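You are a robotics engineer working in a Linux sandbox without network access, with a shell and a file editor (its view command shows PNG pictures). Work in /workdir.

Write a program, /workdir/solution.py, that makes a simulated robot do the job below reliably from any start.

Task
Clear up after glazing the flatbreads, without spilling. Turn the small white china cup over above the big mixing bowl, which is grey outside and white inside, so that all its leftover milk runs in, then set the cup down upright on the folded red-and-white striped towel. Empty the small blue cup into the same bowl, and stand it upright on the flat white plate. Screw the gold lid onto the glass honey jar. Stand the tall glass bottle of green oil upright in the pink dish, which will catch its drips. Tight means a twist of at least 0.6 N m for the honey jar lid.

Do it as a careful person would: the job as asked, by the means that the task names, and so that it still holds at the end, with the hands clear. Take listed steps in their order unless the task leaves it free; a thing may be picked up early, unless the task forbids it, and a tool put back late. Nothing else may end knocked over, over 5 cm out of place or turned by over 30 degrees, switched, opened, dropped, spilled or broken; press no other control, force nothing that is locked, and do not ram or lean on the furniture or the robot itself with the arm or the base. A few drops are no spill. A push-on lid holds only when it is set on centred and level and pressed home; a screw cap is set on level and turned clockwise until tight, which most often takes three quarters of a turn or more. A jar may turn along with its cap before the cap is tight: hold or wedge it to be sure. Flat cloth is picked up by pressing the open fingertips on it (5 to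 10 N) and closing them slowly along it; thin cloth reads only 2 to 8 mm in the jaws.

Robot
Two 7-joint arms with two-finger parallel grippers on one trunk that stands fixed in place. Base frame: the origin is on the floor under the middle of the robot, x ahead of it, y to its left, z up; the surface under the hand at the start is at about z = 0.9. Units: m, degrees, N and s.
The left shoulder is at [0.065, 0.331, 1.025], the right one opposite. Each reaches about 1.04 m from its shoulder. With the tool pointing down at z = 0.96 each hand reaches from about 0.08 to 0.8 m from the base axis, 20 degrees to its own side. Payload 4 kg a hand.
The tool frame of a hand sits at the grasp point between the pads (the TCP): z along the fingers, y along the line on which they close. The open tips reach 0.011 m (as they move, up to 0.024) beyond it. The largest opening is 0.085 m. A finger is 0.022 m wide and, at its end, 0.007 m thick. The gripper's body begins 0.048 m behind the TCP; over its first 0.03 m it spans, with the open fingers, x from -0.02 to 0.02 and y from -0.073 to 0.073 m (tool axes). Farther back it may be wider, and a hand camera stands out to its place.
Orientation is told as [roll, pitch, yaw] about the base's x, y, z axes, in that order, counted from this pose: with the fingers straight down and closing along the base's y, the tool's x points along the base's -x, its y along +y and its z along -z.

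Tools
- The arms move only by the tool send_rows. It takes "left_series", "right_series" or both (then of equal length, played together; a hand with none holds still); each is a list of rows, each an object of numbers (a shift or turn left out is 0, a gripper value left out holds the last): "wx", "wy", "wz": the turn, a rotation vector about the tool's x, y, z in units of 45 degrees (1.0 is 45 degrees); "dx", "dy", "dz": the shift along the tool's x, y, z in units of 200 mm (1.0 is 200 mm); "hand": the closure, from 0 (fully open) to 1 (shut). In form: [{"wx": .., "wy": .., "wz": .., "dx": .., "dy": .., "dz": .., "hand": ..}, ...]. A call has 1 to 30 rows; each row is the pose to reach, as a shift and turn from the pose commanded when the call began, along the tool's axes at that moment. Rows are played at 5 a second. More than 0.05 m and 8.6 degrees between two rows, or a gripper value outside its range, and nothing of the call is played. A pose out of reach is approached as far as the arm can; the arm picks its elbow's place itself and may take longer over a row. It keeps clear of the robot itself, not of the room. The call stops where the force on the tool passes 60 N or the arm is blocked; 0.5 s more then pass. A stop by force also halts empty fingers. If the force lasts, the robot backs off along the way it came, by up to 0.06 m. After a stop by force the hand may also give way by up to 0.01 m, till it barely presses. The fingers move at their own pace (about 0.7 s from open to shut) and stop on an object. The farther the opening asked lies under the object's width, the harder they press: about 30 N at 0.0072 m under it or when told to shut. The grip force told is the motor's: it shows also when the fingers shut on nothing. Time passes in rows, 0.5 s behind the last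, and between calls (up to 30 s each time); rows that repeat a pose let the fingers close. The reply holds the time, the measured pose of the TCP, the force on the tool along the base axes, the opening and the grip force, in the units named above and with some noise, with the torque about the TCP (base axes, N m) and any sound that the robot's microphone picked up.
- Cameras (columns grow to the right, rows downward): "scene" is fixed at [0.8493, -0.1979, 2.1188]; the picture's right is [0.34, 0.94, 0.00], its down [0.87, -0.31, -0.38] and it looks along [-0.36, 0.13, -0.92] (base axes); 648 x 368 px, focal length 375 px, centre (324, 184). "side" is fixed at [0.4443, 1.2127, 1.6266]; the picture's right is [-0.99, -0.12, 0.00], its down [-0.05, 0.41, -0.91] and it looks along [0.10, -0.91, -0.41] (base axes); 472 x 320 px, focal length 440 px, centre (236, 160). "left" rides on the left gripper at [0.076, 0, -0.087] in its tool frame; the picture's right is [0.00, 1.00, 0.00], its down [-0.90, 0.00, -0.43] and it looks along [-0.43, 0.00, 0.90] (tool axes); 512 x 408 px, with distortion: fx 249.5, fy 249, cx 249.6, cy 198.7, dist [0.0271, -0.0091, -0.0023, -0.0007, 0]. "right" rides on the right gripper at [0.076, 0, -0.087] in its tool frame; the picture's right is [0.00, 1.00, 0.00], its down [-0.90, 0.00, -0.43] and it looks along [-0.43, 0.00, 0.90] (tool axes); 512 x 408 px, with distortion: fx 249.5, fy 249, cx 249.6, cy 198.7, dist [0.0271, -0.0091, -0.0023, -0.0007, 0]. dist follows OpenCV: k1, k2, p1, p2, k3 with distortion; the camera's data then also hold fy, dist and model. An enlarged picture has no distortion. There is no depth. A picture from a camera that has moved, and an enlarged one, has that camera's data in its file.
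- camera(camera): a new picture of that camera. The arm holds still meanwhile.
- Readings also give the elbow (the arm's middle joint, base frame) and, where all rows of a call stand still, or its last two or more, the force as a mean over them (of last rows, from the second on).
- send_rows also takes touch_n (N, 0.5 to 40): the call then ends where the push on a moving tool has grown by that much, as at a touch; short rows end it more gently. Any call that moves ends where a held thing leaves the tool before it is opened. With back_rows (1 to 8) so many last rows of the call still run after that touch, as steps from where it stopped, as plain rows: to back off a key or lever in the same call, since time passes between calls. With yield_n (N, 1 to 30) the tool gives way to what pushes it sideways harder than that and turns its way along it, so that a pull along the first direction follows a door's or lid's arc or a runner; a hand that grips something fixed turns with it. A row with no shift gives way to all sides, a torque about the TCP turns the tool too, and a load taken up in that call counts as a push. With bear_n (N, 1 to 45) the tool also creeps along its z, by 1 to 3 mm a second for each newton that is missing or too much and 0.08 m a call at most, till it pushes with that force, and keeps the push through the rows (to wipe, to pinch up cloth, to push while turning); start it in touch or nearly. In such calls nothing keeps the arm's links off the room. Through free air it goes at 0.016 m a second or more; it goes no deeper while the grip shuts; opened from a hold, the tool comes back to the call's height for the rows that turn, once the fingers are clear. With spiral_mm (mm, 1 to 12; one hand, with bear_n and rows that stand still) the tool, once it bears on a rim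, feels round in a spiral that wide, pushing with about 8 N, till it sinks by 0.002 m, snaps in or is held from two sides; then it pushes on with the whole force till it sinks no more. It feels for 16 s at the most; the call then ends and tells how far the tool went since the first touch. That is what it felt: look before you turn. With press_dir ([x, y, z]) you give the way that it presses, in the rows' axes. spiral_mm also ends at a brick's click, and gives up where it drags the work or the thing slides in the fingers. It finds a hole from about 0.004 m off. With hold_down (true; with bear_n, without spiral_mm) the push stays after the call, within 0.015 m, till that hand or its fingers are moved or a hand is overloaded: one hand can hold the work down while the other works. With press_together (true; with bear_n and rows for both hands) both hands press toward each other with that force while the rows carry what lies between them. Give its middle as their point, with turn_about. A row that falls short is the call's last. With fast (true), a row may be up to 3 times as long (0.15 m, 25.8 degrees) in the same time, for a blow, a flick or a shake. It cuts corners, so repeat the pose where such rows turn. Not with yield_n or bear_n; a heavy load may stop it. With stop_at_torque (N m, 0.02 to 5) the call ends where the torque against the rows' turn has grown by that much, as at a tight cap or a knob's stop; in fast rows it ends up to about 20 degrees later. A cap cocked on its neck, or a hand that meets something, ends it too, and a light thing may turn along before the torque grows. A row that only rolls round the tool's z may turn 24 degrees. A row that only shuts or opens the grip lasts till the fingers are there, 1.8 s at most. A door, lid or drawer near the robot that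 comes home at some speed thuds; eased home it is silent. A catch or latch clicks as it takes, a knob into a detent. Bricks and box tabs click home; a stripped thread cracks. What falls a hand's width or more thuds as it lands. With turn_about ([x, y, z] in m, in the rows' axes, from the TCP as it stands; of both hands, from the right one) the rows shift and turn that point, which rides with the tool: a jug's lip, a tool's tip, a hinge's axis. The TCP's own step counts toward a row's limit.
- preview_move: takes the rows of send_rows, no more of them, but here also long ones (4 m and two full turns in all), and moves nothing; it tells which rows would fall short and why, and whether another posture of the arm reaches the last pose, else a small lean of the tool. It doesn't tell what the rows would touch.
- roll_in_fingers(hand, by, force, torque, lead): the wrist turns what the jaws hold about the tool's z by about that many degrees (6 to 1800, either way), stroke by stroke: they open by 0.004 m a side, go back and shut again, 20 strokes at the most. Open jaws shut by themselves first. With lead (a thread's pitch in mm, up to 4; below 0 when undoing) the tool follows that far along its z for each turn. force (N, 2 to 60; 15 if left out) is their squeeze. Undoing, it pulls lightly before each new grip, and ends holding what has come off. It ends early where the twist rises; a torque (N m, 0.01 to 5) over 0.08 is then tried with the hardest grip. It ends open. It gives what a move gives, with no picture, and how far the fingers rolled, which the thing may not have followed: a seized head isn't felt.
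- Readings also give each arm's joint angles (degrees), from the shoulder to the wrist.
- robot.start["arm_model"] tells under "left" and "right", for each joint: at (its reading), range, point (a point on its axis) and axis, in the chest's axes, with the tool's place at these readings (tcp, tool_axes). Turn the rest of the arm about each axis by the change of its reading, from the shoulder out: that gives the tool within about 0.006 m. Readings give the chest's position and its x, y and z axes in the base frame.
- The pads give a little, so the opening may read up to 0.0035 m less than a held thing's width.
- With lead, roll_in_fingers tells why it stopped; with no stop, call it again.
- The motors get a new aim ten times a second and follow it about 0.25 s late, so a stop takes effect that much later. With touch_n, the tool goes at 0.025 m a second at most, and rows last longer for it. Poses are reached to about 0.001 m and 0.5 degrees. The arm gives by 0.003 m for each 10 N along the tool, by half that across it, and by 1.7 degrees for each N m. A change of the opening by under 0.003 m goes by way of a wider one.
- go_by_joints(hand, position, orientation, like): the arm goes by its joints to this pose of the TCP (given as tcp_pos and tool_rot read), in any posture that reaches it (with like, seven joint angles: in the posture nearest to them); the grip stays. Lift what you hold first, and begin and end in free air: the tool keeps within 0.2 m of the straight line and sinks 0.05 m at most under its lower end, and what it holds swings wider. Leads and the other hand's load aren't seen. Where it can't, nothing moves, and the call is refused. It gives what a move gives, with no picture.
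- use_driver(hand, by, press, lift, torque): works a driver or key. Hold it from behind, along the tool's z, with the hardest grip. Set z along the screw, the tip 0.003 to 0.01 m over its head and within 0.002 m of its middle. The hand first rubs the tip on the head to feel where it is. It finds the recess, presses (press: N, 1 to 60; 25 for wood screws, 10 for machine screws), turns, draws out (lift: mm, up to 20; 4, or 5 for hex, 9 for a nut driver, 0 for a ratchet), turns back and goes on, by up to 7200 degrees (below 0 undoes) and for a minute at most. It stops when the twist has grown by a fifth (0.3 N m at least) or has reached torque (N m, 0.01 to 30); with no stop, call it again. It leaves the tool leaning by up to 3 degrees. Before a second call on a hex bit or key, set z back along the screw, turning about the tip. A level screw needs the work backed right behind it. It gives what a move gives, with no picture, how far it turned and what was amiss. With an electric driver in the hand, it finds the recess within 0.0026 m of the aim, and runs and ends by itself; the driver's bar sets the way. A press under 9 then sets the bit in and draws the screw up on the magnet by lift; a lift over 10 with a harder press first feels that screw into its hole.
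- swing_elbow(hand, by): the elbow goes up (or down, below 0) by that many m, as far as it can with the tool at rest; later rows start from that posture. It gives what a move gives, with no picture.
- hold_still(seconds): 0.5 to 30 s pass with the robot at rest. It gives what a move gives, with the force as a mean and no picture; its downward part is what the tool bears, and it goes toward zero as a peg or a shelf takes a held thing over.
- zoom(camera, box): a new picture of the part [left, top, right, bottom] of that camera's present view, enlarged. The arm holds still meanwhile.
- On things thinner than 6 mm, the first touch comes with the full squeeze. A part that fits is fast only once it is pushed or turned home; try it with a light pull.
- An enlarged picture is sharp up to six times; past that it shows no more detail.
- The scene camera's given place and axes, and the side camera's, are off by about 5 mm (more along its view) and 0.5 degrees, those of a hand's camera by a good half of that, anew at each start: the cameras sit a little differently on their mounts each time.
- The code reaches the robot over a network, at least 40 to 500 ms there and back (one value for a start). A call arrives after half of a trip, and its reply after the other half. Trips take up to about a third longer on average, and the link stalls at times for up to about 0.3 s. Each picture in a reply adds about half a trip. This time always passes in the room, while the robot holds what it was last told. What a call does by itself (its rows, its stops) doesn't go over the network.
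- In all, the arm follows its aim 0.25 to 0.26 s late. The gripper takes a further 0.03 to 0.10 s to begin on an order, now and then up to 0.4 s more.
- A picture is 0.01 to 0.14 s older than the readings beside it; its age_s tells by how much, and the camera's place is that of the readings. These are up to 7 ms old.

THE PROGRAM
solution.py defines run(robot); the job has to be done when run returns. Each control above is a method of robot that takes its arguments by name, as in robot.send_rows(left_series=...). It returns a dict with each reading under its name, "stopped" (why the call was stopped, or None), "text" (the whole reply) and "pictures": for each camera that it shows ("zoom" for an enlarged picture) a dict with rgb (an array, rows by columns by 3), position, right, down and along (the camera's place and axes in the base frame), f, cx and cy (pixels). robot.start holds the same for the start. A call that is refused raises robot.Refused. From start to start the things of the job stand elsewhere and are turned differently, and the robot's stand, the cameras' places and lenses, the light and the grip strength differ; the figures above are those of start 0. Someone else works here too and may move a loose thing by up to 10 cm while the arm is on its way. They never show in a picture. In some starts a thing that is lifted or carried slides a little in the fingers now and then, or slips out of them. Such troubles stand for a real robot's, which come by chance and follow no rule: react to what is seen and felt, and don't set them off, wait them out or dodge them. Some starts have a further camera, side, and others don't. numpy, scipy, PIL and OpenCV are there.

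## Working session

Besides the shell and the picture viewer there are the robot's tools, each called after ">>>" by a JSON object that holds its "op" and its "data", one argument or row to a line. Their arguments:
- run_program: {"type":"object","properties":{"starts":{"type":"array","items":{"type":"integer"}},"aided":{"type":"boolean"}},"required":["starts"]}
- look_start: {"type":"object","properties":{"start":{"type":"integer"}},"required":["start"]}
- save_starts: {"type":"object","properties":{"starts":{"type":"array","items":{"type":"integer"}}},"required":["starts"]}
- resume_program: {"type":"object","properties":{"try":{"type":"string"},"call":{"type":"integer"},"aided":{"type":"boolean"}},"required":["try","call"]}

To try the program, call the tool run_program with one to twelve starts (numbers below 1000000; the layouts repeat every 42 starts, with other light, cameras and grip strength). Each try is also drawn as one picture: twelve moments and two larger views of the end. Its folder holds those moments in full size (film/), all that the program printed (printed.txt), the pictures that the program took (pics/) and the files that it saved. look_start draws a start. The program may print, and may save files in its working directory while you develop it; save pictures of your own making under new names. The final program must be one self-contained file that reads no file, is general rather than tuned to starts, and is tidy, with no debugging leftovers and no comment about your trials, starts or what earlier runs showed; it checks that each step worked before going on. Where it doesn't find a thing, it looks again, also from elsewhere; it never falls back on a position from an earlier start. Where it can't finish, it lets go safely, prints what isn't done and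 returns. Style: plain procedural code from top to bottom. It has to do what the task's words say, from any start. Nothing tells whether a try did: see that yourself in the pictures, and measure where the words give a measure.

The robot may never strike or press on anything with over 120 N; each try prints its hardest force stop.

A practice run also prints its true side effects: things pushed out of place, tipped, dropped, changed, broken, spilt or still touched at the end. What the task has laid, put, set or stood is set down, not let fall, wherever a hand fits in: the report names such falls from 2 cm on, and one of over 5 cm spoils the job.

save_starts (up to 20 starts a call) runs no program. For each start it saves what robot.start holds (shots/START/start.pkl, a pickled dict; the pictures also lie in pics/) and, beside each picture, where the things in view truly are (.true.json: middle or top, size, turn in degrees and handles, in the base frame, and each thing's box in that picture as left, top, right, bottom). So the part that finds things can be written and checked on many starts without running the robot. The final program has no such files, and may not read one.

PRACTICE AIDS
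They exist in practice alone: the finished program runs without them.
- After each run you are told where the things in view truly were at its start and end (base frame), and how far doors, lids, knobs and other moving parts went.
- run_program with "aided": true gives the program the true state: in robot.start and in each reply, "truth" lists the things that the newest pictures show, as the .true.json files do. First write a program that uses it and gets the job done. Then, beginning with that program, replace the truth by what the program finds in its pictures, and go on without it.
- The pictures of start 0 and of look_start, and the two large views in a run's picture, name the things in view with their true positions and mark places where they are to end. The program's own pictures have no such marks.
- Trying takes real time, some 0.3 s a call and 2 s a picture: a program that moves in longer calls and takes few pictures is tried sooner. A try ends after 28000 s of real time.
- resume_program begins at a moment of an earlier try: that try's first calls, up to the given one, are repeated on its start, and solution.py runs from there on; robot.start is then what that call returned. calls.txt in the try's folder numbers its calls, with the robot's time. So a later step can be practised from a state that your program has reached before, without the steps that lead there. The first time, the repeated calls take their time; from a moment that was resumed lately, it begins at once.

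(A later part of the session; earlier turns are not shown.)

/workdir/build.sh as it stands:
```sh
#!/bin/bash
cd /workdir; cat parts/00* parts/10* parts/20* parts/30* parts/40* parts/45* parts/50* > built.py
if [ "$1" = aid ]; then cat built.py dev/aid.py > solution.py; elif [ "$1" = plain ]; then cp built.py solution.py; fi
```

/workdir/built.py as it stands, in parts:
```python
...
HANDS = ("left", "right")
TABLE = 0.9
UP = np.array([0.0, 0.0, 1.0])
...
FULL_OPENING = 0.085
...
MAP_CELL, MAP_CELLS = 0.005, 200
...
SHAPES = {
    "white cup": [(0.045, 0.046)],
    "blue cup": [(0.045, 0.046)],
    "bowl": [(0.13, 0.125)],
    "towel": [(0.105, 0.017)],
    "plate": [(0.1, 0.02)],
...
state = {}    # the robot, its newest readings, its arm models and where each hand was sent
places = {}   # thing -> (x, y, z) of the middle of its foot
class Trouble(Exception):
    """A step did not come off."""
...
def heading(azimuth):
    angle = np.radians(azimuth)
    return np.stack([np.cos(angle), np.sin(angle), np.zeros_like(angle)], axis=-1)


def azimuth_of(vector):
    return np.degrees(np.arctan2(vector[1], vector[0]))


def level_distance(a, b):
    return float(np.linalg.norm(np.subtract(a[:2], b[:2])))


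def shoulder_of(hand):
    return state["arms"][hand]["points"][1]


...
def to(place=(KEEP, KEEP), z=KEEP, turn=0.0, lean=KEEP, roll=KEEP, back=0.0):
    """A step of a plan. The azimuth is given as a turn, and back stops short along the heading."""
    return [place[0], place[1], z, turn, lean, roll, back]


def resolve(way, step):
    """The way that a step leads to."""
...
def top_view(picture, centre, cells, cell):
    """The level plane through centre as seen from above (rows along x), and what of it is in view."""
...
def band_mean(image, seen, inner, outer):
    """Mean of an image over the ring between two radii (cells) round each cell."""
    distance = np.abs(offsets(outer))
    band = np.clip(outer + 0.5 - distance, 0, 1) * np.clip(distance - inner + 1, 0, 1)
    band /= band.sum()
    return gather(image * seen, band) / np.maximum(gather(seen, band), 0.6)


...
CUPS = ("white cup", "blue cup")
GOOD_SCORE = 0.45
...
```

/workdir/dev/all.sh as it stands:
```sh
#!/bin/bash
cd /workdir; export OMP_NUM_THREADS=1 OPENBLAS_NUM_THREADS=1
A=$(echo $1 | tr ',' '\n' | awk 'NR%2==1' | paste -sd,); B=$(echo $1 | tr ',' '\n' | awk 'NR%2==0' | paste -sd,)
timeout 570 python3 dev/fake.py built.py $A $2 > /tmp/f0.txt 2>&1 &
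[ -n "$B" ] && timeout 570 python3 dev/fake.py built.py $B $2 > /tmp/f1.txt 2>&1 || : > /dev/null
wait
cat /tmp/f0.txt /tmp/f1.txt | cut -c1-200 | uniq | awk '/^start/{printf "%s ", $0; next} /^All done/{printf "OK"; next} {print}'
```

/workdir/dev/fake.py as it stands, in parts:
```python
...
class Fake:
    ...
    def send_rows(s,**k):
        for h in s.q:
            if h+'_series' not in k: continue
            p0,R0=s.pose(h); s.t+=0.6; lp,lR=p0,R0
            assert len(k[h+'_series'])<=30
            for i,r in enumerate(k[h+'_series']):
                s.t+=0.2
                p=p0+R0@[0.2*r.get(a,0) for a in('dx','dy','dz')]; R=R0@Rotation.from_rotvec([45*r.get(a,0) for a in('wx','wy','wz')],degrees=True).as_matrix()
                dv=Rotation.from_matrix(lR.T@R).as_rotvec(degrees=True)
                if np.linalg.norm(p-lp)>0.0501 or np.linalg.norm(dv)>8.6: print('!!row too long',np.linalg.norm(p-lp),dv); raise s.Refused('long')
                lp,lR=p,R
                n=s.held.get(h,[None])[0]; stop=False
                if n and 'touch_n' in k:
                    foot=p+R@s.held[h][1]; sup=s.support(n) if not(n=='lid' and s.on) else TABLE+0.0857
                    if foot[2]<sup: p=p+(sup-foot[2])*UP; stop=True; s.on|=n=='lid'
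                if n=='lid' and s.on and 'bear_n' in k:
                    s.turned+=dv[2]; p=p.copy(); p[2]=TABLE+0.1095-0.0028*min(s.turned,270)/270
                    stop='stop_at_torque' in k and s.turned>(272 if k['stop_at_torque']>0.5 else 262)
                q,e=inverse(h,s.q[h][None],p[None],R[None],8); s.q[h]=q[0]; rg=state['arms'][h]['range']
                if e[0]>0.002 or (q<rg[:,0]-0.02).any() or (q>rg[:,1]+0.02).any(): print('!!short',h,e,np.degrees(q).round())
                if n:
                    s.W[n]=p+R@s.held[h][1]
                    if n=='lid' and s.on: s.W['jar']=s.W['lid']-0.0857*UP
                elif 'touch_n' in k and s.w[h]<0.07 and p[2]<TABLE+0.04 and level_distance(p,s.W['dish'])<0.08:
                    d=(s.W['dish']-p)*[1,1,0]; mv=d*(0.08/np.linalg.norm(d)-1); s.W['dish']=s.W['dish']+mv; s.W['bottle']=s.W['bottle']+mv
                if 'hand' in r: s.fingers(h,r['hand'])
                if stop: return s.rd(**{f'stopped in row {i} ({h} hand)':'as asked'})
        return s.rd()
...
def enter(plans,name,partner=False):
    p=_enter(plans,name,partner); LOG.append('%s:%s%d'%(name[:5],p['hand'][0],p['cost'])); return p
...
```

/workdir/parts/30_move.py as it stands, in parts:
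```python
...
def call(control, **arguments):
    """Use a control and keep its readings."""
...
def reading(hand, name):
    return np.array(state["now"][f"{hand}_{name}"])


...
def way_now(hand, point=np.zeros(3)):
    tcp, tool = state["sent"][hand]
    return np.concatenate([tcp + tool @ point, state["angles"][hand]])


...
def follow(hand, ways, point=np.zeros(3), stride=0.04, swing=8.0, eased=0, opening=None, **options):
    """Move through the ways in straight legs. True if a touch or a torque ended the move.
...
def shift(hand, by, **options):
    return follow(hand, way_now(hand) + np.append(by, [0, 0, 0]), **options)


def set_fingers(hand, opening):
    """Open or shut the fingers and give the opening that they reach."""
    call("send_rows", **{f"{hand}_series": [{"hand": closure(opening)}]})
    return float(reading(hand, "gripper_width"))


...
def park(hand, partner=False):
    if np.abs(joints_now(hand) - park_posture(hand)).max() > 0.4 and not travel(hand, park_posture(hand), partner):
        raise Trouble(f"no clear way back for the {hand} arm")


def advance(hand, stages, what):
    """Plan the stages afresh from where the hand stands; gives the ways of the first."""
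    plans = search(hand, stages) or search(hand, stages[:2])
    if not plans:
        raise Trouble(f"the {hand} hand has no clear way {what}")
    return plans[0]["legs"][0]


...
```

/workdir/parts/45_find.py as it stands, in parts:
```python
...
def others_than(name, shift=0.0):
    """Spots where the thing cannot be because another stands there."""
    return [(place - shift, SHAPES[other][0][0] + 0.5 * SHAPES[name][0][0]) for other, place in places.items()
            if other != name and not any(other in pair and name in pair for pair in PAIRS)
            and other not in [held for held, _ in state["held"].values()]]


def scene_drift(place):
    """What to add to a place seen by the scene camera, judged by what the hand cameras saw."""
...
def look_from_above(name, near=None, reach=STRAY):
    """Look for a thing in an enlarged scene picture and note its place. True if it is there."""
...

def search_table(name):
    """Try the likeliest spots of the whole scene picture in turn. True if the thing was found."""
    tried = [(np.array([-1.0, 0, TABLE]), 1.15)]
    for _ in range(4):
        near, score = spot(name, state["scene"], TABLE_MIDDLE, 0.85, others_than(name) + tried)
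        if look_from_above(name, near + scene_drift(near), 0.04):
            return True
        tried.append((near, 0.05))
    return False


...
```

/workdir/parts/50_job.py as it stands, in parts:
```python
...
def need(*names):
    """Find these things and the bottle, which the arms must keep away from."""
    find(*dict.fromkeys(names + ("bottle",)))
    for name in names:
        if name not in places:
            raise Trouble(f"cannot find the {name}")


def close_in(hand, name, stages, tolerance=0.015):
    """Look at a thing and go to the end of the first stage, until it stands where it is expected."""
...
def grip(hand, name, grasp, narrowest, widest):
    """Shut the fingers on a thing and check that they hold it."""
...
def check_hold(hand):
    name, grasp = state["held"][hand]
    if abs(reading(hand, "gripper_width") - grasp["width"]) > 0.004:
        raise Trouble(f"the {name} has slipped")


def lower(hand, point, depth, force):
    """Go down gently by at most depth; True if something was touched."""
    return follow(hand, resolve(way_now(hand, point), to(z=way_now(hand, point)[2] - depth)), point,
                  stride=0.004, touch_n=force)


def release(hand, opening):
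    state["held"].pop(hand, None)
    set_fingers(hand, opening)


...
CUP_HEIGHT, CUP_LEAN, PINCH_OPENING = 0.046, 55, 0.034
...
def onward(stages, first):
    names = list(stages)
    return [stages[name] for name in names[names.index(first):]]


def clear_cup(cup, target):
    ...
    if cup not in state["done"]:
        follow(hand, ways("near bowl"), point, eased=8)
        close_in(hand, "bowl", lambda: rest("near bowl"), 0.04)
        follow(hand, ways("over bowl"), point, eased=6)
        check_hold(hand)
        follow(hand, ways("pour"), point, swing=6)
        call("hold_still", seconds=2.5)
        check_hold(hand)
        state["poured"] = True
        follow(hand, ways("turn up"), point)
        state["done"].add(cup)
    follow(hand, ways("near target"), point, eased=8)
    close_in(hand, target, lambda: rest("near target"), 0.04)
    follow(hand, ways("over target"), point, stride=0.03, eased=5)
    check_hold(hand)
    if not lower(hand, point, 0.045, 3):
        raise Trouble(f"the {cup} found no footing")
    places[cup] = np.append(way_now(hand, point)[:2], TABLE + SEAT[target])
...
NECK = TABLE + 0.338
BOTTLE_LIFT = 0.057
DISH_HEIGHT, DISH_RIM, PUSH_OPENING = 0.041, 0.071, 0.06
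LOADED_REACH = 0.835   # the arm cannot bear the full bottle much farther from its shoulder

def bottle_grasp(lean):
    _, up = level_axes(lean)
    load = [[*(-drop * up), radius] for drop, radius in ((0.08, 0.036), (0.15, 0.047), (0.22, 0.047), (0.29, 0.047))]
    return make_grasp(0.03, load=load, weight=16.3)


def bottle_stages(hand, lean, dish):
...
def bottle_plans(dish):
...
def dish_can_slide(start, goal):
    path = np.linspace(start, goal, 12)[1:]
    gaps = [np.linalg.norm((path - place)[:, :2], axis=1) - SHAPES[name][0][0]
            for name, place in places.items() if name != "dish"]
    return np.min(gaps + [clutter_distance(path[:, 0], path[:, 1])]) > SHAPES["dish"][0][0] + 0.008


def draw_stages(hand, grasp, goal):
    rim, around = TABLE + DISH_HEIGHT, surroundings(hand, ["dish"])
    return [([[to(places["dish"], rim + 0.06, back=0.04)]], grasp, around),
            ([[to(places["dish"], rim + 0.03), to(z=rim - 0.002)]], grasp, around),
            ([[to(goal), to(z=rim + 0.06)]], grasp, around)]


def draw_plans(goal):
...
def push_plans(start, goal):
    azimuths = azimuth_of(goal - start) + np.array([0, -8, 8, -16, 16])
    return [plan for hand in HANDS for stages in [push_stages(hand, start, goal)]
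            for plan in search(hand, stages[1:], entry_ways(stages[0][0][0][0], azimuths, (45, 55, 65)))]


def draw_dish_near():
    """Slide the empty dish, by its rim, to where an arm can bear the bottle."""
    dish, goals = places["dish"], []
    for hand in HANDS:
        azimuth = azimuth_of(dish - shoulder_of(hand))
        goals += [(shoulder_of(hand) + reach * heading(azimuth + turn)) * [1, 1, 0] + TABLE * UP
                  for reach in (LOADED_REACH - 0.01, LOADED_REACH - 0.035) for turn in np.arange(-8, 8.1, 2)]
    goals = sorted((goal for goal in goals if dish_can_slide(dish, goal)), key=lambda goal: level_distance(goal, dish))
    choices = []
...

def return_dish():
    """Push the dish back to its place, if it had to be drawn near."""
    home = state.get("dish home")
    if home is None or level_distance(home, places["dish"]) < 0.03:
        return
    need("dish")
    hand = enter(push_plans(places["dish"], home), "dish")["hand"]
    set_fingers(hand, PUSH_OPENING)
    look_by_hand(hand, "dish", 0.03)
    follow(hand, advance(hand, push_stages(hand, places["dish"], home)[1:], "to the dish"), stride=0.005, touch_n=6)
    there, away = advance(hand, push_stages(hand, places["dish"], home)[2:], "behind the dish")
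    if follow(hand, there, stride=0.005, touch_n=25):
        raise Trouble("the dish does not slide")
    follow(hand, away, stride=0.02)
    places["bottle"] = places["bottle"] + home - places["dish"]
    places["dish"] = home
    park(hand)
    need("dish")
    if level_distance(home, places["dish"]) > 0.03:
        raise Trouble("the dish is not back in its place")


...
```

View /workdir/v/far.png

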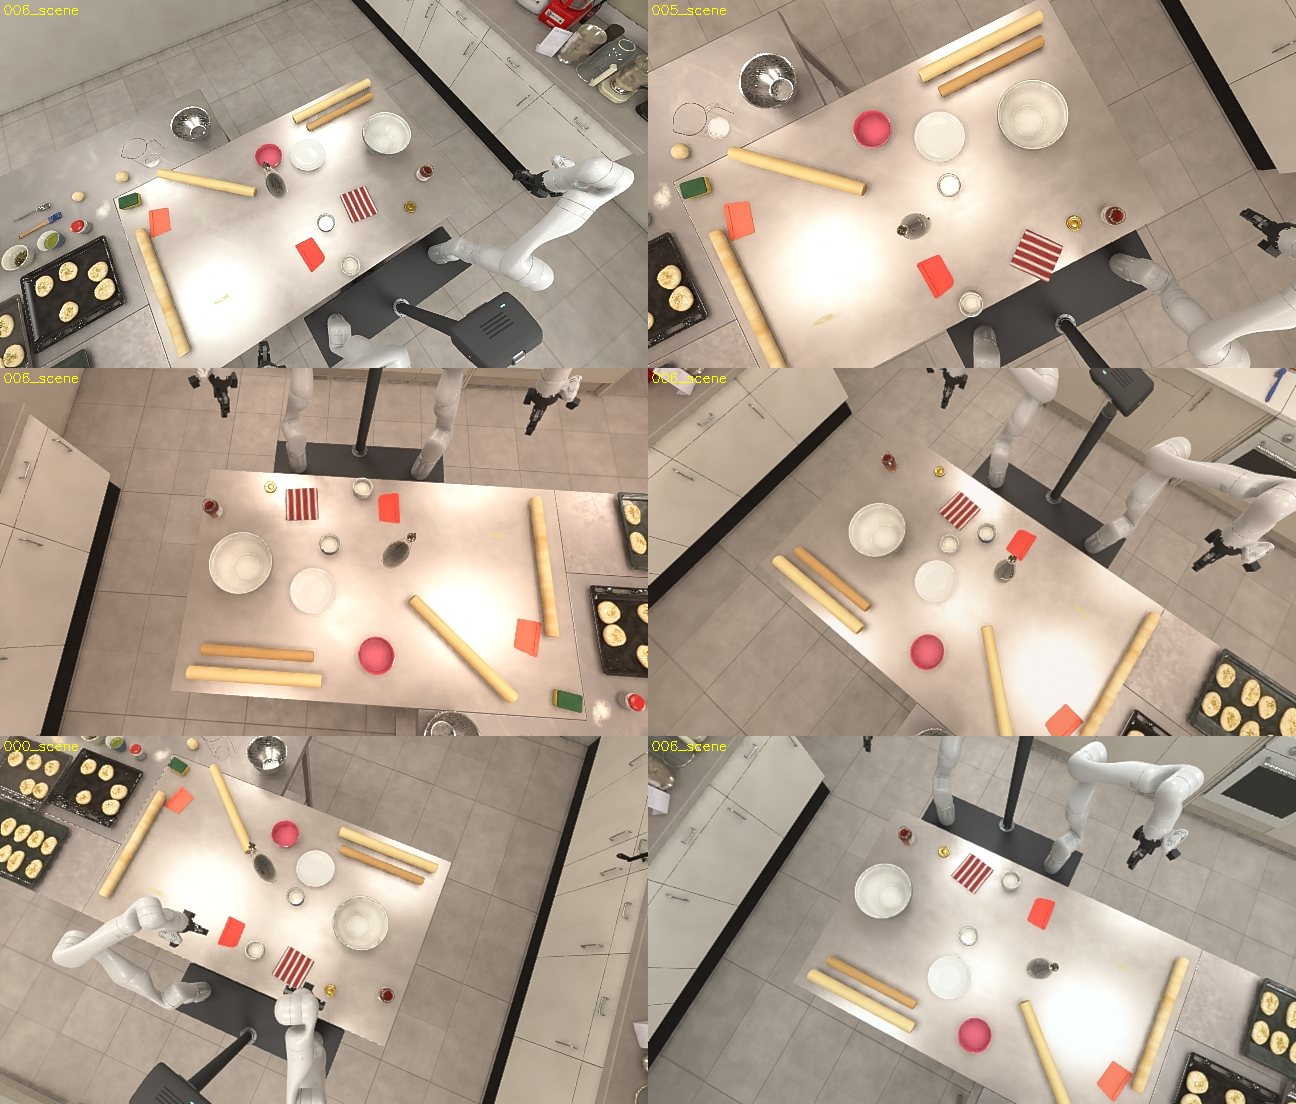

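```bash
cd /workdir; python3 - <<'E'
p='parts/50_job.py'; s=open(p).read()
a=s.index('def draw_dish_near():'); b=s.index('def return_dish():')
new='''def drawing_choice():
    """Where to slide the dish so that an arm can bear the bottle there, with plans for it; or None."""
    dish, goals, choices = places["dish"], [], []
    for hand in HANDS:
        azimuth = azimuth_of(dish - shoulder_of(hand))
        goals += [(shoulder_of(hand) + reach * heading(azimuth + turn)) * [1, 1, 0] + TABLE * UP
                  for reach in (LOADED_REACH - 0.01, LOADED_REACH - 0.035) for turn in np.arange(-8, 8.1, 2)]
    goals = sorted((goal for goal in goals if dish_can_slide(dish, goal)), key=lambda goal: level_distance(goal, dish))
    for goal in goals[:10]:
        plans = draw_plans(goal)
        pushes = push_plans(goal, dish) if level_distance(goal, dish) > IN_PLACE else [{"cost": 0}]
        if plans and pushes and bottle_plans(goal):
            choices.append((sum(min(plan["cost"] for plan in part) for part in (plans, pushes)), goal, plans))
            if choices[-1][0] < 60:
                break
    return min(choices, key=lambda choice: choice[0])[1:] if choices else None


def draw_dish(goal, plans):
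    """Slide the empty dish to the goal by its rim."""
    dish, plan = places["dish"], enter(plans, "dish")
    hand, grasp = plan["hand"], plan["grasp"]
    close_in(hand, "dish", lambda: draw_stages(hand, grasp, goal))
    if level_distance(dish, places["dish"]) > 0.02:
        raise Trouble("the dish has been moved")
    state.setdefault("dish home", places["dish"])
    above, pinch = advance(hand, draw_stages(hand, grasp, goal)[1:], "to the dish")
    follow(hand, above, grasp["point"], stride=0.02, opening=PINCH_OPENING)
    if follow(hand, pinch, grasp["point"], stride=0.005, touch_n=6):
        raise Trouble("the fingers came down on the dish")
    grip(hand, "dish", grasp, 0.004, 0.016)
    follow(hand, resolve(pinch, to(goal)), grasp["point"], stride=0.02, eased=8)
    places["dish"] = goal
    release(hand, PINCH_OPENING)
    shift(hand, 0.06 * UP, stride=0.02)
    set_fingers(hand, FULL_OPENING)
    park(hand)


def hanging_offset(hand):
    """How far the held bottle's weight hangs beside the TCP."""
    offsets = []
    for _ in range(3):
        call("hold_still", seconds=0.5)
        offsets.append(np.cross(reading(hand, "ft_torque"), UP) / BOTTLE_WEIGHT)
    return np.mean(offsets, axis=0)


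def carry_bottle(plans, aside=None):
    """Take the bottle by its neck and stand it in the dish, or else on the spot aside."""
    plan = enter(plans, "bottle")
    hand, lean = plan["hand"], plan["entry"][4]

    def goal():
        return places["dish"] if aside is None else aside

    def rest(first):
        return onward(bottle_stages(hand, lean, goal()), first)

    def ways(stage):
        return advance(hand, rest(stage), f"with the bottle ({stage})")

    set_fingers(hand, FULL_OPENING)
    close_in(hand, "bottle", lambda: rest("sight"), 0.02)
    before, neck = ways("take")
    follow(hand, before, stride=0.025)
    if follow(hand, neck, stride=0.005, touch_n=4):
        raise Trouble("the fingers bumped the bottle")
    grip(hand, "bottle", bottle_grasp(lean), 0.025, 0.035)
    follow(hand, ways("lift"), eased=12)
    if reading(hand, "contact_force")[2] > -0.6 * BOTTLE_WEIGHT:
        raise Trouble("the bottle did not come up")
    look_from_above("dish")
    follow(hand, ways("carry"), eased=30)
    for _ in range(3):
        check_hold(hand)
        look_from_above("dish")
        aim = goal() - np.clip(1.2 * hanging_offset(hand), -0.015, 0.015)
        follow(hand, resolve(way_now(hand), to(aim)), eased=10)
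        if lower(hand, np.zeros(3), BOTTLE_LIFT + 0.015, 13) and way_now(hand)[2] < NECK + 0.02:
            break
        follow(hand, resolve(way_now(hand), to(z=NECK + BOTTLE_LIFT)), eased=10)
    else:
        raise Trouble("the bottle finds no footing")
    places["bottle"] = np.append(way_now(hand)[:2], TABLE)
    release(hand, FULL_OPENING)
    follow(hand, resolve(way_now(hand), to(back=0.1)), stride=0.02)
    park(hand)


def make_room():
    """Stand the bottle on a bare spot from which it no longer bars the way to the dish."""
    bottle = places["bottle"]
    away = azimuth_of(bottle - places["dish"])
    for spot in [bottle + distance * heading(away + turn) for distance in (0.14, 0.2, 0.26) for turn in (0, -35, 35, -70, 70)]:
        plans = bottle_plans(spot) if is_bare(spot, "bottle") else []
        places["bottle"] = spot
        helps = plans and drawing_choice()
        places["bottle"] = bottle
        if helps:
            return carry_bottle(plans, spot)
    raise Trouble("the dish is too far for the bottle, and there is no room to draw it near")


def stand_bottle():
    for _ in range(5):
        need("bottle", "dish")
        if level_distance(places["bottle"], places["dish"]) < 0.04:
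            return
        if plans := bottle_plans(places["dish"]):
            carry_bottle(plans)
        elif choice := drawing_choice():
            draw_dish(*choice)
        else:
            make_room()
    raise Trouble("the bottle is not in the dish")


'''
s=s[:a]+new+s[b:]
s=s.replace('BOTTLE_LIFT = 0.057\n','BOTTLE_LIFT, BOTTLE_WEIGHT = 0.057, 16.3\n').replace('weight=16.3)','weight=BOTTLE_WEIGHT)')
s=s.replace('LOADED_REACH = 0.835 ','IN_PLACE = 0.03\nLOADED_REACH = 0.835 ')
s=s.replace('level_distance(home, places["dish"]) < 0.03','level_distance(home, places["dish"]) < IN_PLACE').replace('level_distance(home, places["dish"]) > 0.03','level_distance(home, places["dish"]) > IN_PLACE')
s=s.replace('        state["poured"] = True\n','')
open(p,'w').write(s)
p='parts/45_find.py'; s=open(p).read()
s=s.replace('''def search_table(name):''','''def is_bare(place, name):
    """Whether the scene picture shows bare table, with room for the thing, at a place."""
    radius = SHAPES[name][0][0] + 0.02
    view, seen = top_view(state["scene"], place - scene_drift(place), 20, MAP_CELL)
    coloured = np.ptp(np.log(view), axis=2) > 0.3
    return (place[0] > 0.3 and seen.all() and band_mean(coloured, seen, 0, radius / MAP_CELL)[20, 20] < 0.05
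            and all(level_distance(place, other) > size + radius for other, size in others_than(name)))


def search_table(name):''')
open(p,'w').write(s)
p='dev/fake.py'; s=open(p).read()
s=s.replace("d=(s.W['dish']-p)*[1,1,0]; mv=d*(0.08/np.linalg.norm(d)-1);","d=R[:,2]*[1,1,0]; mv=(p+0.08*d/np.linalg.norm(d)-s.W['dish'])*[1,1,0];")
open(p,'w').write(s)
E
python3 --version; ./build.sh; dev/all.sh 8,11,17,19,27,35,39,40
grep -n "ft_torque\|T \[" runs/012_start10/printed.txt | head -20
```

```text
Python 3.13.15
start 8 Trying to stand the oil bottle in the dish: the dish is too far for the bottle, and there is no room to draw it near.
Trying to have the dish in its place: no clear way to the dish.
Not done: stand the oil bottle in the dish; have the dish in its place.
   cpu 31 sim 273 (joints 94) calls 107 pics 76 white:r243 blue :r236 lid:r56 jar:l21 bottl:l23 dish:l26
start 17 Trying to stand the oil bottle in the dish: the bottle is not in the dish.
Trying to stand the oil bottle in the dish: the dish is too far for the bottle, and there is no room to draw it near.
Not done: stand the oil bottle in the dish.
   cpu 20 sim 400 (joints 154) calls 176 pics 88 white:r244 blue :r227 lid:r59 jar:l37 dish:l57 dish:l15 dish:l30 bottl:l27 dish:l38 dish:l15 dish:l22 dish:l19
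start 27 Trying to stand the oil bottle in the dish: the dish is too far for the bottle, and there is no room to draw it near.
Trying to have the dish in its place: no clear way to the dish.
Not done: stand the oil bottle in the dish; have the dish in its place.
   cpu 26 sim 245 (joints 85) calls 92 pics 70 white:r232 blue :r232 lid:r59 jar:l41 dish:r41
start 39 Trying to stand the oil bottle in the dish: the dish is too far for the bottle, and there is no room to draw it near.
Not done: stand the oil bottle in the dish.
   cpu 28 sim 266 (joints 105) calls 107 pics 69 white:l236 blue :l229 lid:r56 jar:l21 dish:l24 dish:l17 dish:l25
start 11 Trying to have the dish in its place: no clear way to the dish.
Not done: have the dish in its place.
   cpu 12 sim 297 (joints 121) calls 113 pics 67 white:r245 blue :l233 lid:r61 jar:l19 dish:l34 bottl:l79
start 19 Trying to stand the oil bottle in the dish: the dish is too far for the bottle, and there is no room to draw it near.
Trying to have the dish in its place: no clear way to the dish.
Not done: stand the oil bottle in the dish; have the dish in its place.
   cpu 34 sim 290 (joints 103) calls 117 pics 80 white:r244 blue :r230 lid:r58 jar:l22 dish:l32 bottl:l23 dish:l35
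start 35 Trying to stand the oil bottle in the dish: the dish is too far for the bottle, and there is no room to draw it near.
Trying to have the dish in its place: no clear way to the dish.
Not done: stand the oil bottle in the dish; have the dish in its place.
   cpu 16 sim 235 (joints 88) calls 91 pics 70 white:r239 blue :r226 lid:r61 jar:l22 dish:l19
start 40 Trying to stand the oil bottle in the dish: the dish is too far for the bottle, and there is no room to draw it near.
Trying to have the dish in its place: no clear way to the dish.
Not done: stand the oil bottle in the dish; have the dish in its place.
   cpu 16 sim 259 (joints 84) calls 105 pics 76 white:l232 blue :r229 lid:r58 jar:l22 bottl:l23 dish:l22
2:neck right t 23.4 p [0.5498, -0.3282, 1.0015] r [0.1, 0.2, -179.9] F [0.1, 0.9, 3.9] T [-0.14, 0.01, 0.03] w 0.0517 gf 36.5 q [-17.2, 29.4, -28.4, 79.5, 14.1, 74.5, -11.7] {}
3:still right t 26.1 p [0.5495, -0.3274, 1.0154] r [-0.1, 0.1, -179.9] F [-0.2, -0.5, -5.6] T [-0.03, -0.01, -0.04] w 0.0517 gf 36.1 q [-17.1, 28.8, -28.4, 77.6, 13.6, 76.7, -11.3] {}
```

```bash
cd /workdir; sed -i "s/elif 'touch_n' in k and s.w\[h\]<0.07 and/elif 'touch_n' in k and 0.05<s.w[h]<0.07 and/" dev/fake.py; dev/all.sh 8,11,17,19,27,35,39,40
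cat > dev/aid.py <<'E'


# ================================================================ DEV AID (aided runs only)
import json, time, traceback
_NAMES = {'stoneware mixing bowl': 'bowl', 'folded tea towel': 'towel', 'side plate': 'plate', 'deep dish': 'dish',
          'honey jar': 'jar', 'honey jar lid': 'lid', 'olive oil bottle': 'bottle'}
_TRUE, _N, _LOG, _MODE = {}, [0, None], open('log.txt', 'w'), 'AIDMODE'
_call0, _spot0, _fine0, _run0, _enter0 = call, spot, fine_spot, run, enter


def _log(*a):
    print(*a, file=_LOG, flush=True)


def _take(o):
    cups = [t for t in o.get('truth', ()) if t['name'] == 'ramekin']
    new = {_NAMES[t['name']]: t for t in o.get('truth', ()) if t['name'] in _NAMES}
    if len(cups) == 2:
        new['white cup'], new['blue cup'] = cups
    elif cups and 'white cup' in _TRUE:
        new[min(CUPS, key=lambda c: level_distance(_TRUE[c]['centre'], cups[0]['centre']))] = cups[0]
    held = [h for h, _ in state['held'].values()]
    for k, t in new.items():
        if k in _TRUE and k not in held and level_distance(t['centre'], _TRUE[k]['centre']) > 0.006:
            _log('   MOVED', k, _TRUE[k]['centre'], '->', t['centre'], 'tilt', t['tilt'])
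    _TRUE.update(new)


def call(control, **a):
    _N[0] += 1
    try:
        r = _call0(control, **a)
    except Refusal as e:
        _N[0] -= 1
        _log('REFUSED', control, a, e)
        raise
    if 'truth' in r and r.get('pictures'):
        _take(r)
    for p in r.get('pictures', {}).values():
        p['n'] = _N[0]
        p['cam'] = a.get('camera', '?') + ('Z' if control == 'zoom' else '')
        p['truth'] = {k: [*t['centre'][:2], t['foot_top_z'][0], t['tilt']] for k, t in _TRUE.items()}
    if 'time' in r and control != 'camera':
        h = a.get('hand') or next((k[:-7] for k in a if k.endswith('_series')), None) or _N[1] or 'left'
        _N[1] = h
        fn = [f.name for f in traceback.extract_stack()[:-1] if f.name not in ('follow', 'shift', '<module>')][-2:]
        _log(_N[0], 't%.1f' % r['time'], '/'.join(fn), h[0], len(a.get(h + '_series', ())), 'p', r[h + '_tcp_pos'], 'r', r[h + '_tool_rot'], 'F', r[h + '_contact_force'], 'T', r[h + '_ft_torque'],
             'w', r[h + '_gripper_width'], 'q', [round(x) for x in r[h + '_joint angles']],
             {k: v for k, v in r.items() if (k not in state['robot'].start or k == 'stopped' and v) and 'joints allow' not in k and 'mean' not in k and k != 'truth'} or '')
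    return r


def _judge(kind, name, picture, near, reach, place, score):
    t = picture.get('truth', {}).get(name)
    if t is None:
        _log('   look', kind, name, picture.get('cam'), picture.get('n'), 'score %.2f' % score, place.round(4))
        return place, score
    if name in CUPS and _MODE != 'truth':
        t = min((picture['truth'][c] for c in CUPS), key=lambda q: level_distance(q, place))
    true = np.array([t[0], t[1], near[2]])
    _log('   look', kind, name, picture['cam'], picture['n'], 'err', ((place - true)[:2] * 1000).round(1), 'score %.2f' % score, 'off %.0f' % (level_distance(near, true) * 1000))
    with open('looks.jsonl', 'a') as f:
        print(json.dumps(dict(kind=kind, name=name, n=picture['n'], cam=picture['cam'], near=near.tolist(), reach=reach, truth=picture['truth'], place=place.tolist(), score=score)), file=f)
    if _MODE == 'truth' and kind == 'spot':
        good = score > GOOD_SCORE and level_distance(place, true) < (0.006 if 'scene' not in picture['cam'] else 0.0)
        if not good:
            return (true, 0.9) if level_distance(near, true) < reach else (place, 0.0)
    return place, score


def spot(name, picture, near, reach, taken=()):
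    return _judge('spot', name, picture, near, reach, *_spot0(name, picture, near, reach, taken))


def fine_spot(name, picture, near):
    return _judge('fine', name, picture, near, 0.012, *_fine0(name, picture, near))


def enter(plans, name, partner=False):
    p = _enter0(plans, name, partner)
    _log('== ENTER', name, p['hand'], 'cost %.0f' % p['cost'], p['entry'].round(3), p['grasp']['point'].round(3))
    return p


def run(robot):
    state['held'] = {}
    _take(robot.start)
    _print = print
    globals()['print'] = lambda *a, **k: (_print(*a, **k), 'file' in k or _print('!!!!', *a, file=_LOG, flush=True))
    _run0(robot)
    call('camera', camera='scene')
    print('blueness', {k: round(v, 3) for k, v in state['blueness'].items()}, 'cpu %.0f' % time.process_time())
E
cat > build.sh <<'E'
#!/bin/bash
cd /workdir; cat parts/00* parts/10* parts/20* parts/30* parts/40* parts/45* parts/50* > built.py
case "$1" in truth|log) (cat built.py; sed "s/AIDMODE/$1/" dev/aid.py) > solution.py;; plain) cp built.py solution.py;; esac
E
./build.sh truth; python3 -c "import ast;ast.parse(open('solution.py').read())"
```

```text
start 8 OK   cpu 9 sim 333 (joints 116) calls 131 pics 68 white:r243 blue :r236 lid:r56 jar:l21 bottl:l23 dish:l26 bottl:l35 dish:l18
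start 17 OK   cpu 12 sim 310 (joints 108) calls 122 pics 62 white:r244 blue :r227 lid:r59 jar:l37 dish:l57 bottl:l36 dish:l23
start 27 OK   cpu 12 sim 312 (joints 110) calls 118 pics 62 white:r232 blue :r232 lid:r59 jar:l41 dish:r41 bottl:r34 dish:l35
start 39 OK   cpu 8 sim 289 (joints 106) calls 113 pics 62 white:l236 blue :l229 lid:r56 jar:l21 dish:l24 bottl:l35 dish:l19
start 11 OK   cpu 10 sim 315 (joints 125) calls 121 pics 62 white:r245 blue :l233 lid:r61 jar:l19 dish:l34 bottl:l37 dish:l19
start 19 OK   cpu 8 sim 293 (joints 106) calls 116 pics 62 white:r244 blue :r230 lid:r58 jar:l22 dish:l32 bottl:l34 dish:l16
start 35 OK   cpu 7 sim 295 (joints 110) calls 116 pics 62 white:r239 blue :r226 lid:r61 jar:l22 dish:l19 bottl:l33 dish:l18
start 40 OK   cpu 10 sim 320 (joints 107) calls 130 pics 68 white:l232 blue :r229 lid:r58 jar:l22 bottl:l23 dish:l22 bottl:l35 dish:l18
```

>>> {"op": "run_program", "data": {
  "starts": [0,3,8,12,17,21,30,39],
  "aided": true
}}

```text
start 0: the program ran to its end; ended at 336 s after 156 calls; force stops 0; side effects: none; picture: runs/013_start0/film.png
truly, at the start (base frame, m): ramekin middle [0.29, 0.182, 0.923], turned 41.0 degrees; stoneware mixing bowl middle [0.689, -0.322, 0.962], turned -94.0 degrees; folded tea towel middle [0.423, -0.208, 0.908], turned -131.0 degrees; ramekin middle [0.488, 0.114, 0.923], turned 132.0 degrees; side plate middle [0.827, 0.042, 0.91], turned -161.0 degrees; honey jar middle [0.42, -0.545, 0.948], turned -129.0 degrees; olive oil bottle middle [0.48, 0.353, 1.096], turned 34.0 degrees; deep dish middle [0.747, 0.284, 0.92], turned -88.0 degrees; red dough scraper middle [0.308, 0.316, 0.903], turned -177.0 degrees; honey jar lid middle [0.241, -0.25, 0.907],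 turned 180.0 degrees
truly, at the end (base frame, m): ramekin middle [0.423, -0.206, 0.94], turned 30.0 degrees; stoneware mixing bowl middle [0.689, -0.322, 0.962], turned -94.0 degrees; folded tea towel middle [0.423, -0.208, 0.908], turned -131.0 degrees; ramekin middle [0.827, 0.043, 0.929], turned 154.0 degrees; side plate middle [0.827, 0.042, 0.91], turned -161.0 degrees; honey jar middle [0.42, -0.543, 0.948], turned -168.0 degrees; olive oil bottle middle [0.743, 0.281, 1.101], turned 3.0 degrees; deep dish middle [0.747, 0.284, 0.92], turned -88.0 degrees; honey jar lid middle [0.42, -0.543, 0.993], turned -163.0 degrees
Trying to stand the oil bottle in the dish: the left hand has no clear way with the bottle (take).
While clearing off: the left hand fell short (left hand out of reach, approached as far as the arm can: row 5 (row 5: joint 6 at its end (1 is at the shoulder); short by 0.015 m and 0.0 degrees)).
All done.
blueness {'white cup': 0.024, 'blue cup': 0.116} cpu 15

start 3: the program ran to its end; ended at 361 s after 194 calls; force stops 0; side effects: none; picture: runs/013_start3/film.png
truly, at the start (base frame, m): ramekin middle [0.261, 0.217, 0.923], turned -129.0 degrees; stoneware mixing bowl middle [0.55, -0.258, 0.962], turned -18.0 degrees; folded tea towel middle [0.314, 0.035, 0.908], turned -177.0 degrees; ramekin middle [0.496, 0.149, 0.923], turned 118.0 degrees; side plate middle [0.858, 0.063, 0.91], turned -88.0 degrees; honey jar middle [0.283, -0.356, 0.948], turned -166.0 degrees; olive oil bottle middle [0.457, 0.276, 1.096], turned -177.0 degrees; deep dish middle [0.804, 0.32, 0.92], turned 79.0 degrees; honey jar lid middle [0.235, -0.2, 0.907], turned 180.0 degrees; red dough scraper middle [0.302, 0.366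, 0.903], turned -177.0 degrees
truly, at the end (base frame, m): ramekin middle [0.305, 0.05, 0.94], turned -113.0 degrees; stoneware mixing bowl middle [0.55, -0.258, 0.962], turned -18.0 degrees; folded tea towel middle [0.314, 0.035, 0.908], turned -177.0 degrees; ramekin middle [0.861, 0.066, 0.929], turned 131.0 degrees; side plate middle [0.858, 0.063, 0.91], turned -88.0 degrees; honey jar middle [0.273, -0.382, 0.948], turned 166.0 degrees; olive oil bottle middle [0.8, 0.315, 1.101], turned -128.0 degrees; deep dish middle [0.804, 0.32, 0.92], turned 79.0 degrees; honey jar lid middle [0.273, -0.382, 0.993], turned -112.0 degrees
Trying to empty the white cup into the bowl and stand it on the towel: the white cup has slipped.
Trying to empty the white cup into the bowl and stand it on the towel: the fingers came down on the white cup.
Trying to empty the white cup into the bowl and stand it on the towel: the fingers came down on the white cup.
Trying to empty the white cup into the bowl and stand it on the towel: the fingers came down on the white cup.
Not done: empty the white cup into the bowl and stand it on the towel.
blueness {'white cup': 0.017, 'blue cup': 0.053} cpu 17

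start 8: the program ran to its end; ended at 391 s after 203 calls; force stops 0; side effects: none; picture: runs/013_start8/film.png
truly, at the start (base frame, m): ramekin middle [0.263, 0.135, 0.923], turned 45.0 degrees; stoneware mixing bowl middle [0.73, -0.395, 0.962], turned -175.0 degrees; folded tea towel middle [0.498, -0.077, 0.908], turned 80.0 degrees; ramekin middle [0.498, 0.127, 0.923], turned -177.0 degrees; side plate middle [0.884, 0.01, 0.91], turned 180.0 degrees; honey jar middle [0.452, -0.47, 0.948], turned -170.0 degrees; olive oil bottle middle [0.771, 0.252, 1.096], turned 146.0 degrees; deep dish middle [0.982, 0.204, 0.92], turned -6.0 degrees; red dough scraper middle [0.411, 0.266, 0.903], turned -177.0 degrees; honey jar lid middle [0.344, -0.3, 0.907], turned 180.0 degrees
truly, at the end (base frame, m): ramekin middle [0.498, -0.069, 0.94], turned 38.0 degrees; stoneware mixing bowl middle [0.73, -0.395, 0.962], turned -175.0 degrees; folded tea towel middle [0.498, -0.077, 0.908], turned 80.0 degrees; ramekin middle [0.889, 0.012, 0.929], turned -137.0 degrees; side plate middle [0.884, 0.01, 0.91], turned 180.0 degrees; honey jar middle [0.451, -0.472, 0.948], turned 154.0 degrees; olive oil bottle middle [0.989, 0.214, 1.101], turned 175.0 degrees; deep dish middle [0.985, 0.207, 0.92], turned -4.0 degrees; honey jar lid middle [0.451, -0.472, 0.993], turned 147.0 degrees
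All done.
blueness {'white cup': 0.012, 'blue cup': 0.065} cpu 17

start 12: the program ran to its end; ended at 367 s after 170 calls; force stops 0; side effects: none; picture: runs/013_start12/film.png
truly, at the start (base frame, m): ramekin middle [0.323, 0.292, 0.923], turned -72.0 degrees; stoneware mixing bowl middle [0.586, -0.175, 0.962], turned 93.0 degrees; folded tea towel middle [0.277, 0.059, 0.908], turned 175.0 degrees; ramekin middle [0.515, 0.206, 0.923], turned -141.0 degrees; side plate middle [0.872, 0.057, 0.91], turned -104.0 degrees; honey jar middle [0.391, -0.127, 0.948], turned 169.0 degrees; olive oil bottle middle [0.471, 0.388, 1.096], turned -5.0 degrees; deep dish middle [0.9, 0.311, 0.92], turned 180.0 degrees; honey jar lid middle [0.258, -0.15, 0.907], turned -180.0 degrees
truly, at the end (base frame, m): ramekin middle [0.276, 0.06, 0.94], turned -32.0 degrees; stoneware mixing bowl middle [0.586, -0.175, 0.962], turned 93.0 degrees; folded tea towel middle [0.277, 0.059, 0.908], turned 175.0 degrees; ramekin middle [0.874, 0.057, 0.929], turned -172.0 degrees; side plate middle [0.872, 0.057, 0.91], turned -104.0 degrees; honey jar middle [0.381, -0.13, 0.948], turned 139.0 degrees; olive oil bottle middle [0.9, 0.308, 1.101], turned 26.0 degrees; deep dish middle [0.9, 0.311, 0.92], turned 180.0 degrees
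Trying to stand the oil bottle in the dish: the left hand has no clear way with the bottle (take).
Trying to stand the oil bottle in the dish: the left hand has no clear way with the bottle (take).
All done.
blueness {'white cup': 0.017, 'blue cup': 0.119} cpu 16

start 17: the program ran to its end; ended at 383 s after 184 calls; force stops 0; side effects: none; picture: runs/013_start17/film.png
truly, at the start (base frame, m): ramekin middle [0.268, 0.003, 0.923], turned -36.0 degrees; stoneware mixing bowl middle [0.678, -0.49, 0.962], turned -96.0 degrees; folded tea towel middle [0.357, -0.276, 0.908], turned 96.0 degrees; ramekin middle [0.551, -0.134, 0.923], turned 5.0 degrees; side plate middle [0.76, -0.192, 0.91], turned 4.0 degrees; honey jar middle [0.422, -0.675, 0.948], turned -129.0 degrees; olive oil bottle middle [0.603, 0.138, 1.096], turned -34.0 degrees; deep dish middle [1.007, 0.082, 0.92], turned -18.0 degrees; red dough scraper middle [0.347, 0.134, 0.903], turned -177.0 degrees; honey jar lid middle [0.28, -0.432, 0.907], turned 180.0 degrees
truly, at the end (base frame, m): ramekin middle [0.354, -0.269, 0.94], turned -42.0 degrees; stoneware mixing bowl middle [0.678, -0.49, 0.962], turned -96.0 degrees; folded tea towel middle [0.357, -0.276, 0.908], turned 96.0 degrees; ramekin middle [0.765, -0.193, 0.929], turned 8.0 degrees; side plate middle [0.76, -0.192, 0.91], turned 4.0 degrees; honey jar middle [0.422, -0.674, 0.948], turned 167.0 degrees; olive oil bottle middle [1.0, 0.09, 1.101], turned 7.0 degrees; deep dish middle [1.006, 0.088, 0.92], turned -18.0 degrees; honey jar lid middle [0.422, -0.674, 0.993], turned 154.0 degrees
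truly, parts that move: fifth steel cupboard door turns from 0 (shut) to 100 (open) degrees: 0 at the start, 0 to 0 on the way, 0 at the end
All done.
blueness {'white cup': 0.032, 'blue cup': 0.085} cpu 20

start 21: the program ran to its end; ended at 297 s after 148 calls; force stops 0; side effects: none; picture: runs/013_start21/film.png
truly, at the start (base frame, m): ramekin middle [0.309, 0.145, 0.923], turned -9.0 degrees; stoneware mixing bowl middle [0.599, -0.238, 0.962], turned 2.0 degrees; folded tea towel middle [0.32, -0.093, 0.908], turned 131.0 degrees; ramekin middle [0.455, 0.238, 0.923], turned 58.0 degrees; side plate middle [0.861, -0.019, 0.91], turned 92.0 degrees; honey jar middle [0.319, -0.421, 0.948], turned -100.0 degrees; olive oil bottle middle [0.619, 0.357, 1.096], turned 122.0 degrees; deep dish middle [0.793, 0.25, 0.92], turned 159.0 degrees; red dough scraper middle [0.302, 0.316, 0.903], turned -177.0 degrees; honey jar lid middle [0.235, -0.25, 0.907], turned 180.0 degrees
truly, at the end (base frame, m): ramekin middle [0.313, -0.099, 0.94], turned -38.0 degrees; stoneware mixing bowl middle [0.599, -0.238, 0.962], turned 2.0 degrees; folded tea towel middle [0.32, -0.093, 0.908], turned 131.0 degrees; ramekin middle [0.863, -0.017, 0.929], turned 115.0 degrees; side plate middle [0.861, -0.019, 0.91], turned 92.0 degrees; honey jar middle [0.322, -0.422, 0.948], turned -131.0 degrees; olive oil bottle middle [0.786, 0.252, 1.101], turned 107.0 degrees; deep dish middle [0.793, 0.25, 0.92], turned 159.0 degrees; honey jar lid middle [0.322, -0.422, 0.993], turned 179.0 degrees
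truly, parts that move: fifth steel cupboard door turns from 0 (shut) to 100 (open) degrees: 0 at the start, 0 to 0 on the way, 0 at the end
All done.
blueness {'white cup': 0.025, 'blue cup': 0.183} cpu 14

start 30: the program ran to its end; ended at 389 s after 178 calls; force stops 0; side effects: none; picture: runs/013_start30/film.png
truly, at the start (base frame, m): ramekin middle [0.406, 0.237, 0.923], turned -95.0 degrees; stoneware mixing bowl middle [0.785, -0.193, 0.962], turned 36.0 degrees; folded tea towel middle [0.308, 0.014, 0.908], turned 153.0 degrees; ramekin middle [0.534, 0.409, 0.923], turned -86.0 degrees; side plate middle [0.861, 0.11, 0.91], turned 180.0 degrees; honey jar middle [0.568, -0.435, 0.948], turned 125.0 degrees; olive oil bottle middle [0.69, 0.225, 1.096], turned 72.0 degrees; deep dish middle [0.945, 0.315, 0.92], turned -71.0 degrees; honey jar lid middle [0.321, -0.2, 0.907], turned 180.0 degrees; red dough scraper middle [0.388, 0.366, 0.903], turned -177.0 degrees
truly, at the end (base frame, m): ramekin middle [0.307, 0.016, 0.94], turned -48.0 degrees; stoneware mixing bowl middle [0.785, -0.193, 0.962], turned 36.0 degrees; folded tea towel middle [0.308, 0.014, 0.908], turned 153.0 degrees; ramekin middle [0.862, 0.11, 0.929], turned -111.0 degrees; side plate middle [0.861, 0.11, 0.91], turned 180.0 degrees; honey jar middle [0.569, -0.43, 0.948], turned 77.0 degrees; olive oil bottle middle [0.953, 0.324, 1.101], turned 115.0 degrees; deep dish middle [0.949, 0.318, 0.92], turned -75.0 degrees
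All done.
blueness {'white cup': 0.014, 'blue cup': 0.105} cpu 16

start 39: the program ran to its end; ended at 337 s after 174 calls; force stops 0; side effects: none; picture: runs/013_start39/film.png
truly, at the start (base frame, m): ramekin middle [0.305, 0.166, 0.923], turned -31.0 degrees; stoneware mixing bowl middle [0.638, -0.325, 0.962], turned -78.0 degrees; folded tea towel middle [0.347, -0.022, 0.908], turned 77.0 degrees; ramekin middle [0.642, 0.105, 0.923], turned -86.0 degrees; side plate middle [0.85, 0.11, 0.91], turned 180.0 degrees; honey jar middle [0.334, -0.397, 0.948], turned -118.0 degrees; olive oil bottle middle [0.642, 0.445, 1.096], turned -139.0 degrees; deep dish middle [1.021, 0.325, 0.92], turned 126.0 degrees; red dough scraper middle [0.377, 0.366, 0.903], turned -177.0 degrees; honey jar lid middle [0.31, -0.2, 0.907], turned 180.0 degrees
truly, at the end (base frame, m): ramekin middle [0.346, -0.023, 0.94], turned -56.0 degrees; stoneware mixing bowl middle [0.638, -0.325, 0.962], turned -78.0 degrees; folded tea towel middle [0.347, -0.022, 0.908], turned 77.0 degrees; ramekin middle [0.854, 0.112, 0.929], turned -5.0 degrees; side plate middle [0.85, 0.11, 0.91], turned 180.0 degrees; honey jar middle [0.335, -0.395, 0.948], turned -147.0 degrees; olive oil bottle middle [1.027, 0.332, 1.101], turned -171.0 degrees; deep dish middle [1.027, 0.328, 0.92], turned 128.0 degrees; honey jar lid middle [0.335, -0.395, 0.993], turned -132.0 degrees
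truly, parts that move: fifth steel cupboard door turns from 0 (shut) to 100 (open) degrees: 0 at the start, 0 to 0 on the way, 0 at the end
All done.
blueness {'white cup': 0.022, 'blue cup': 0.031} cpu 15
```

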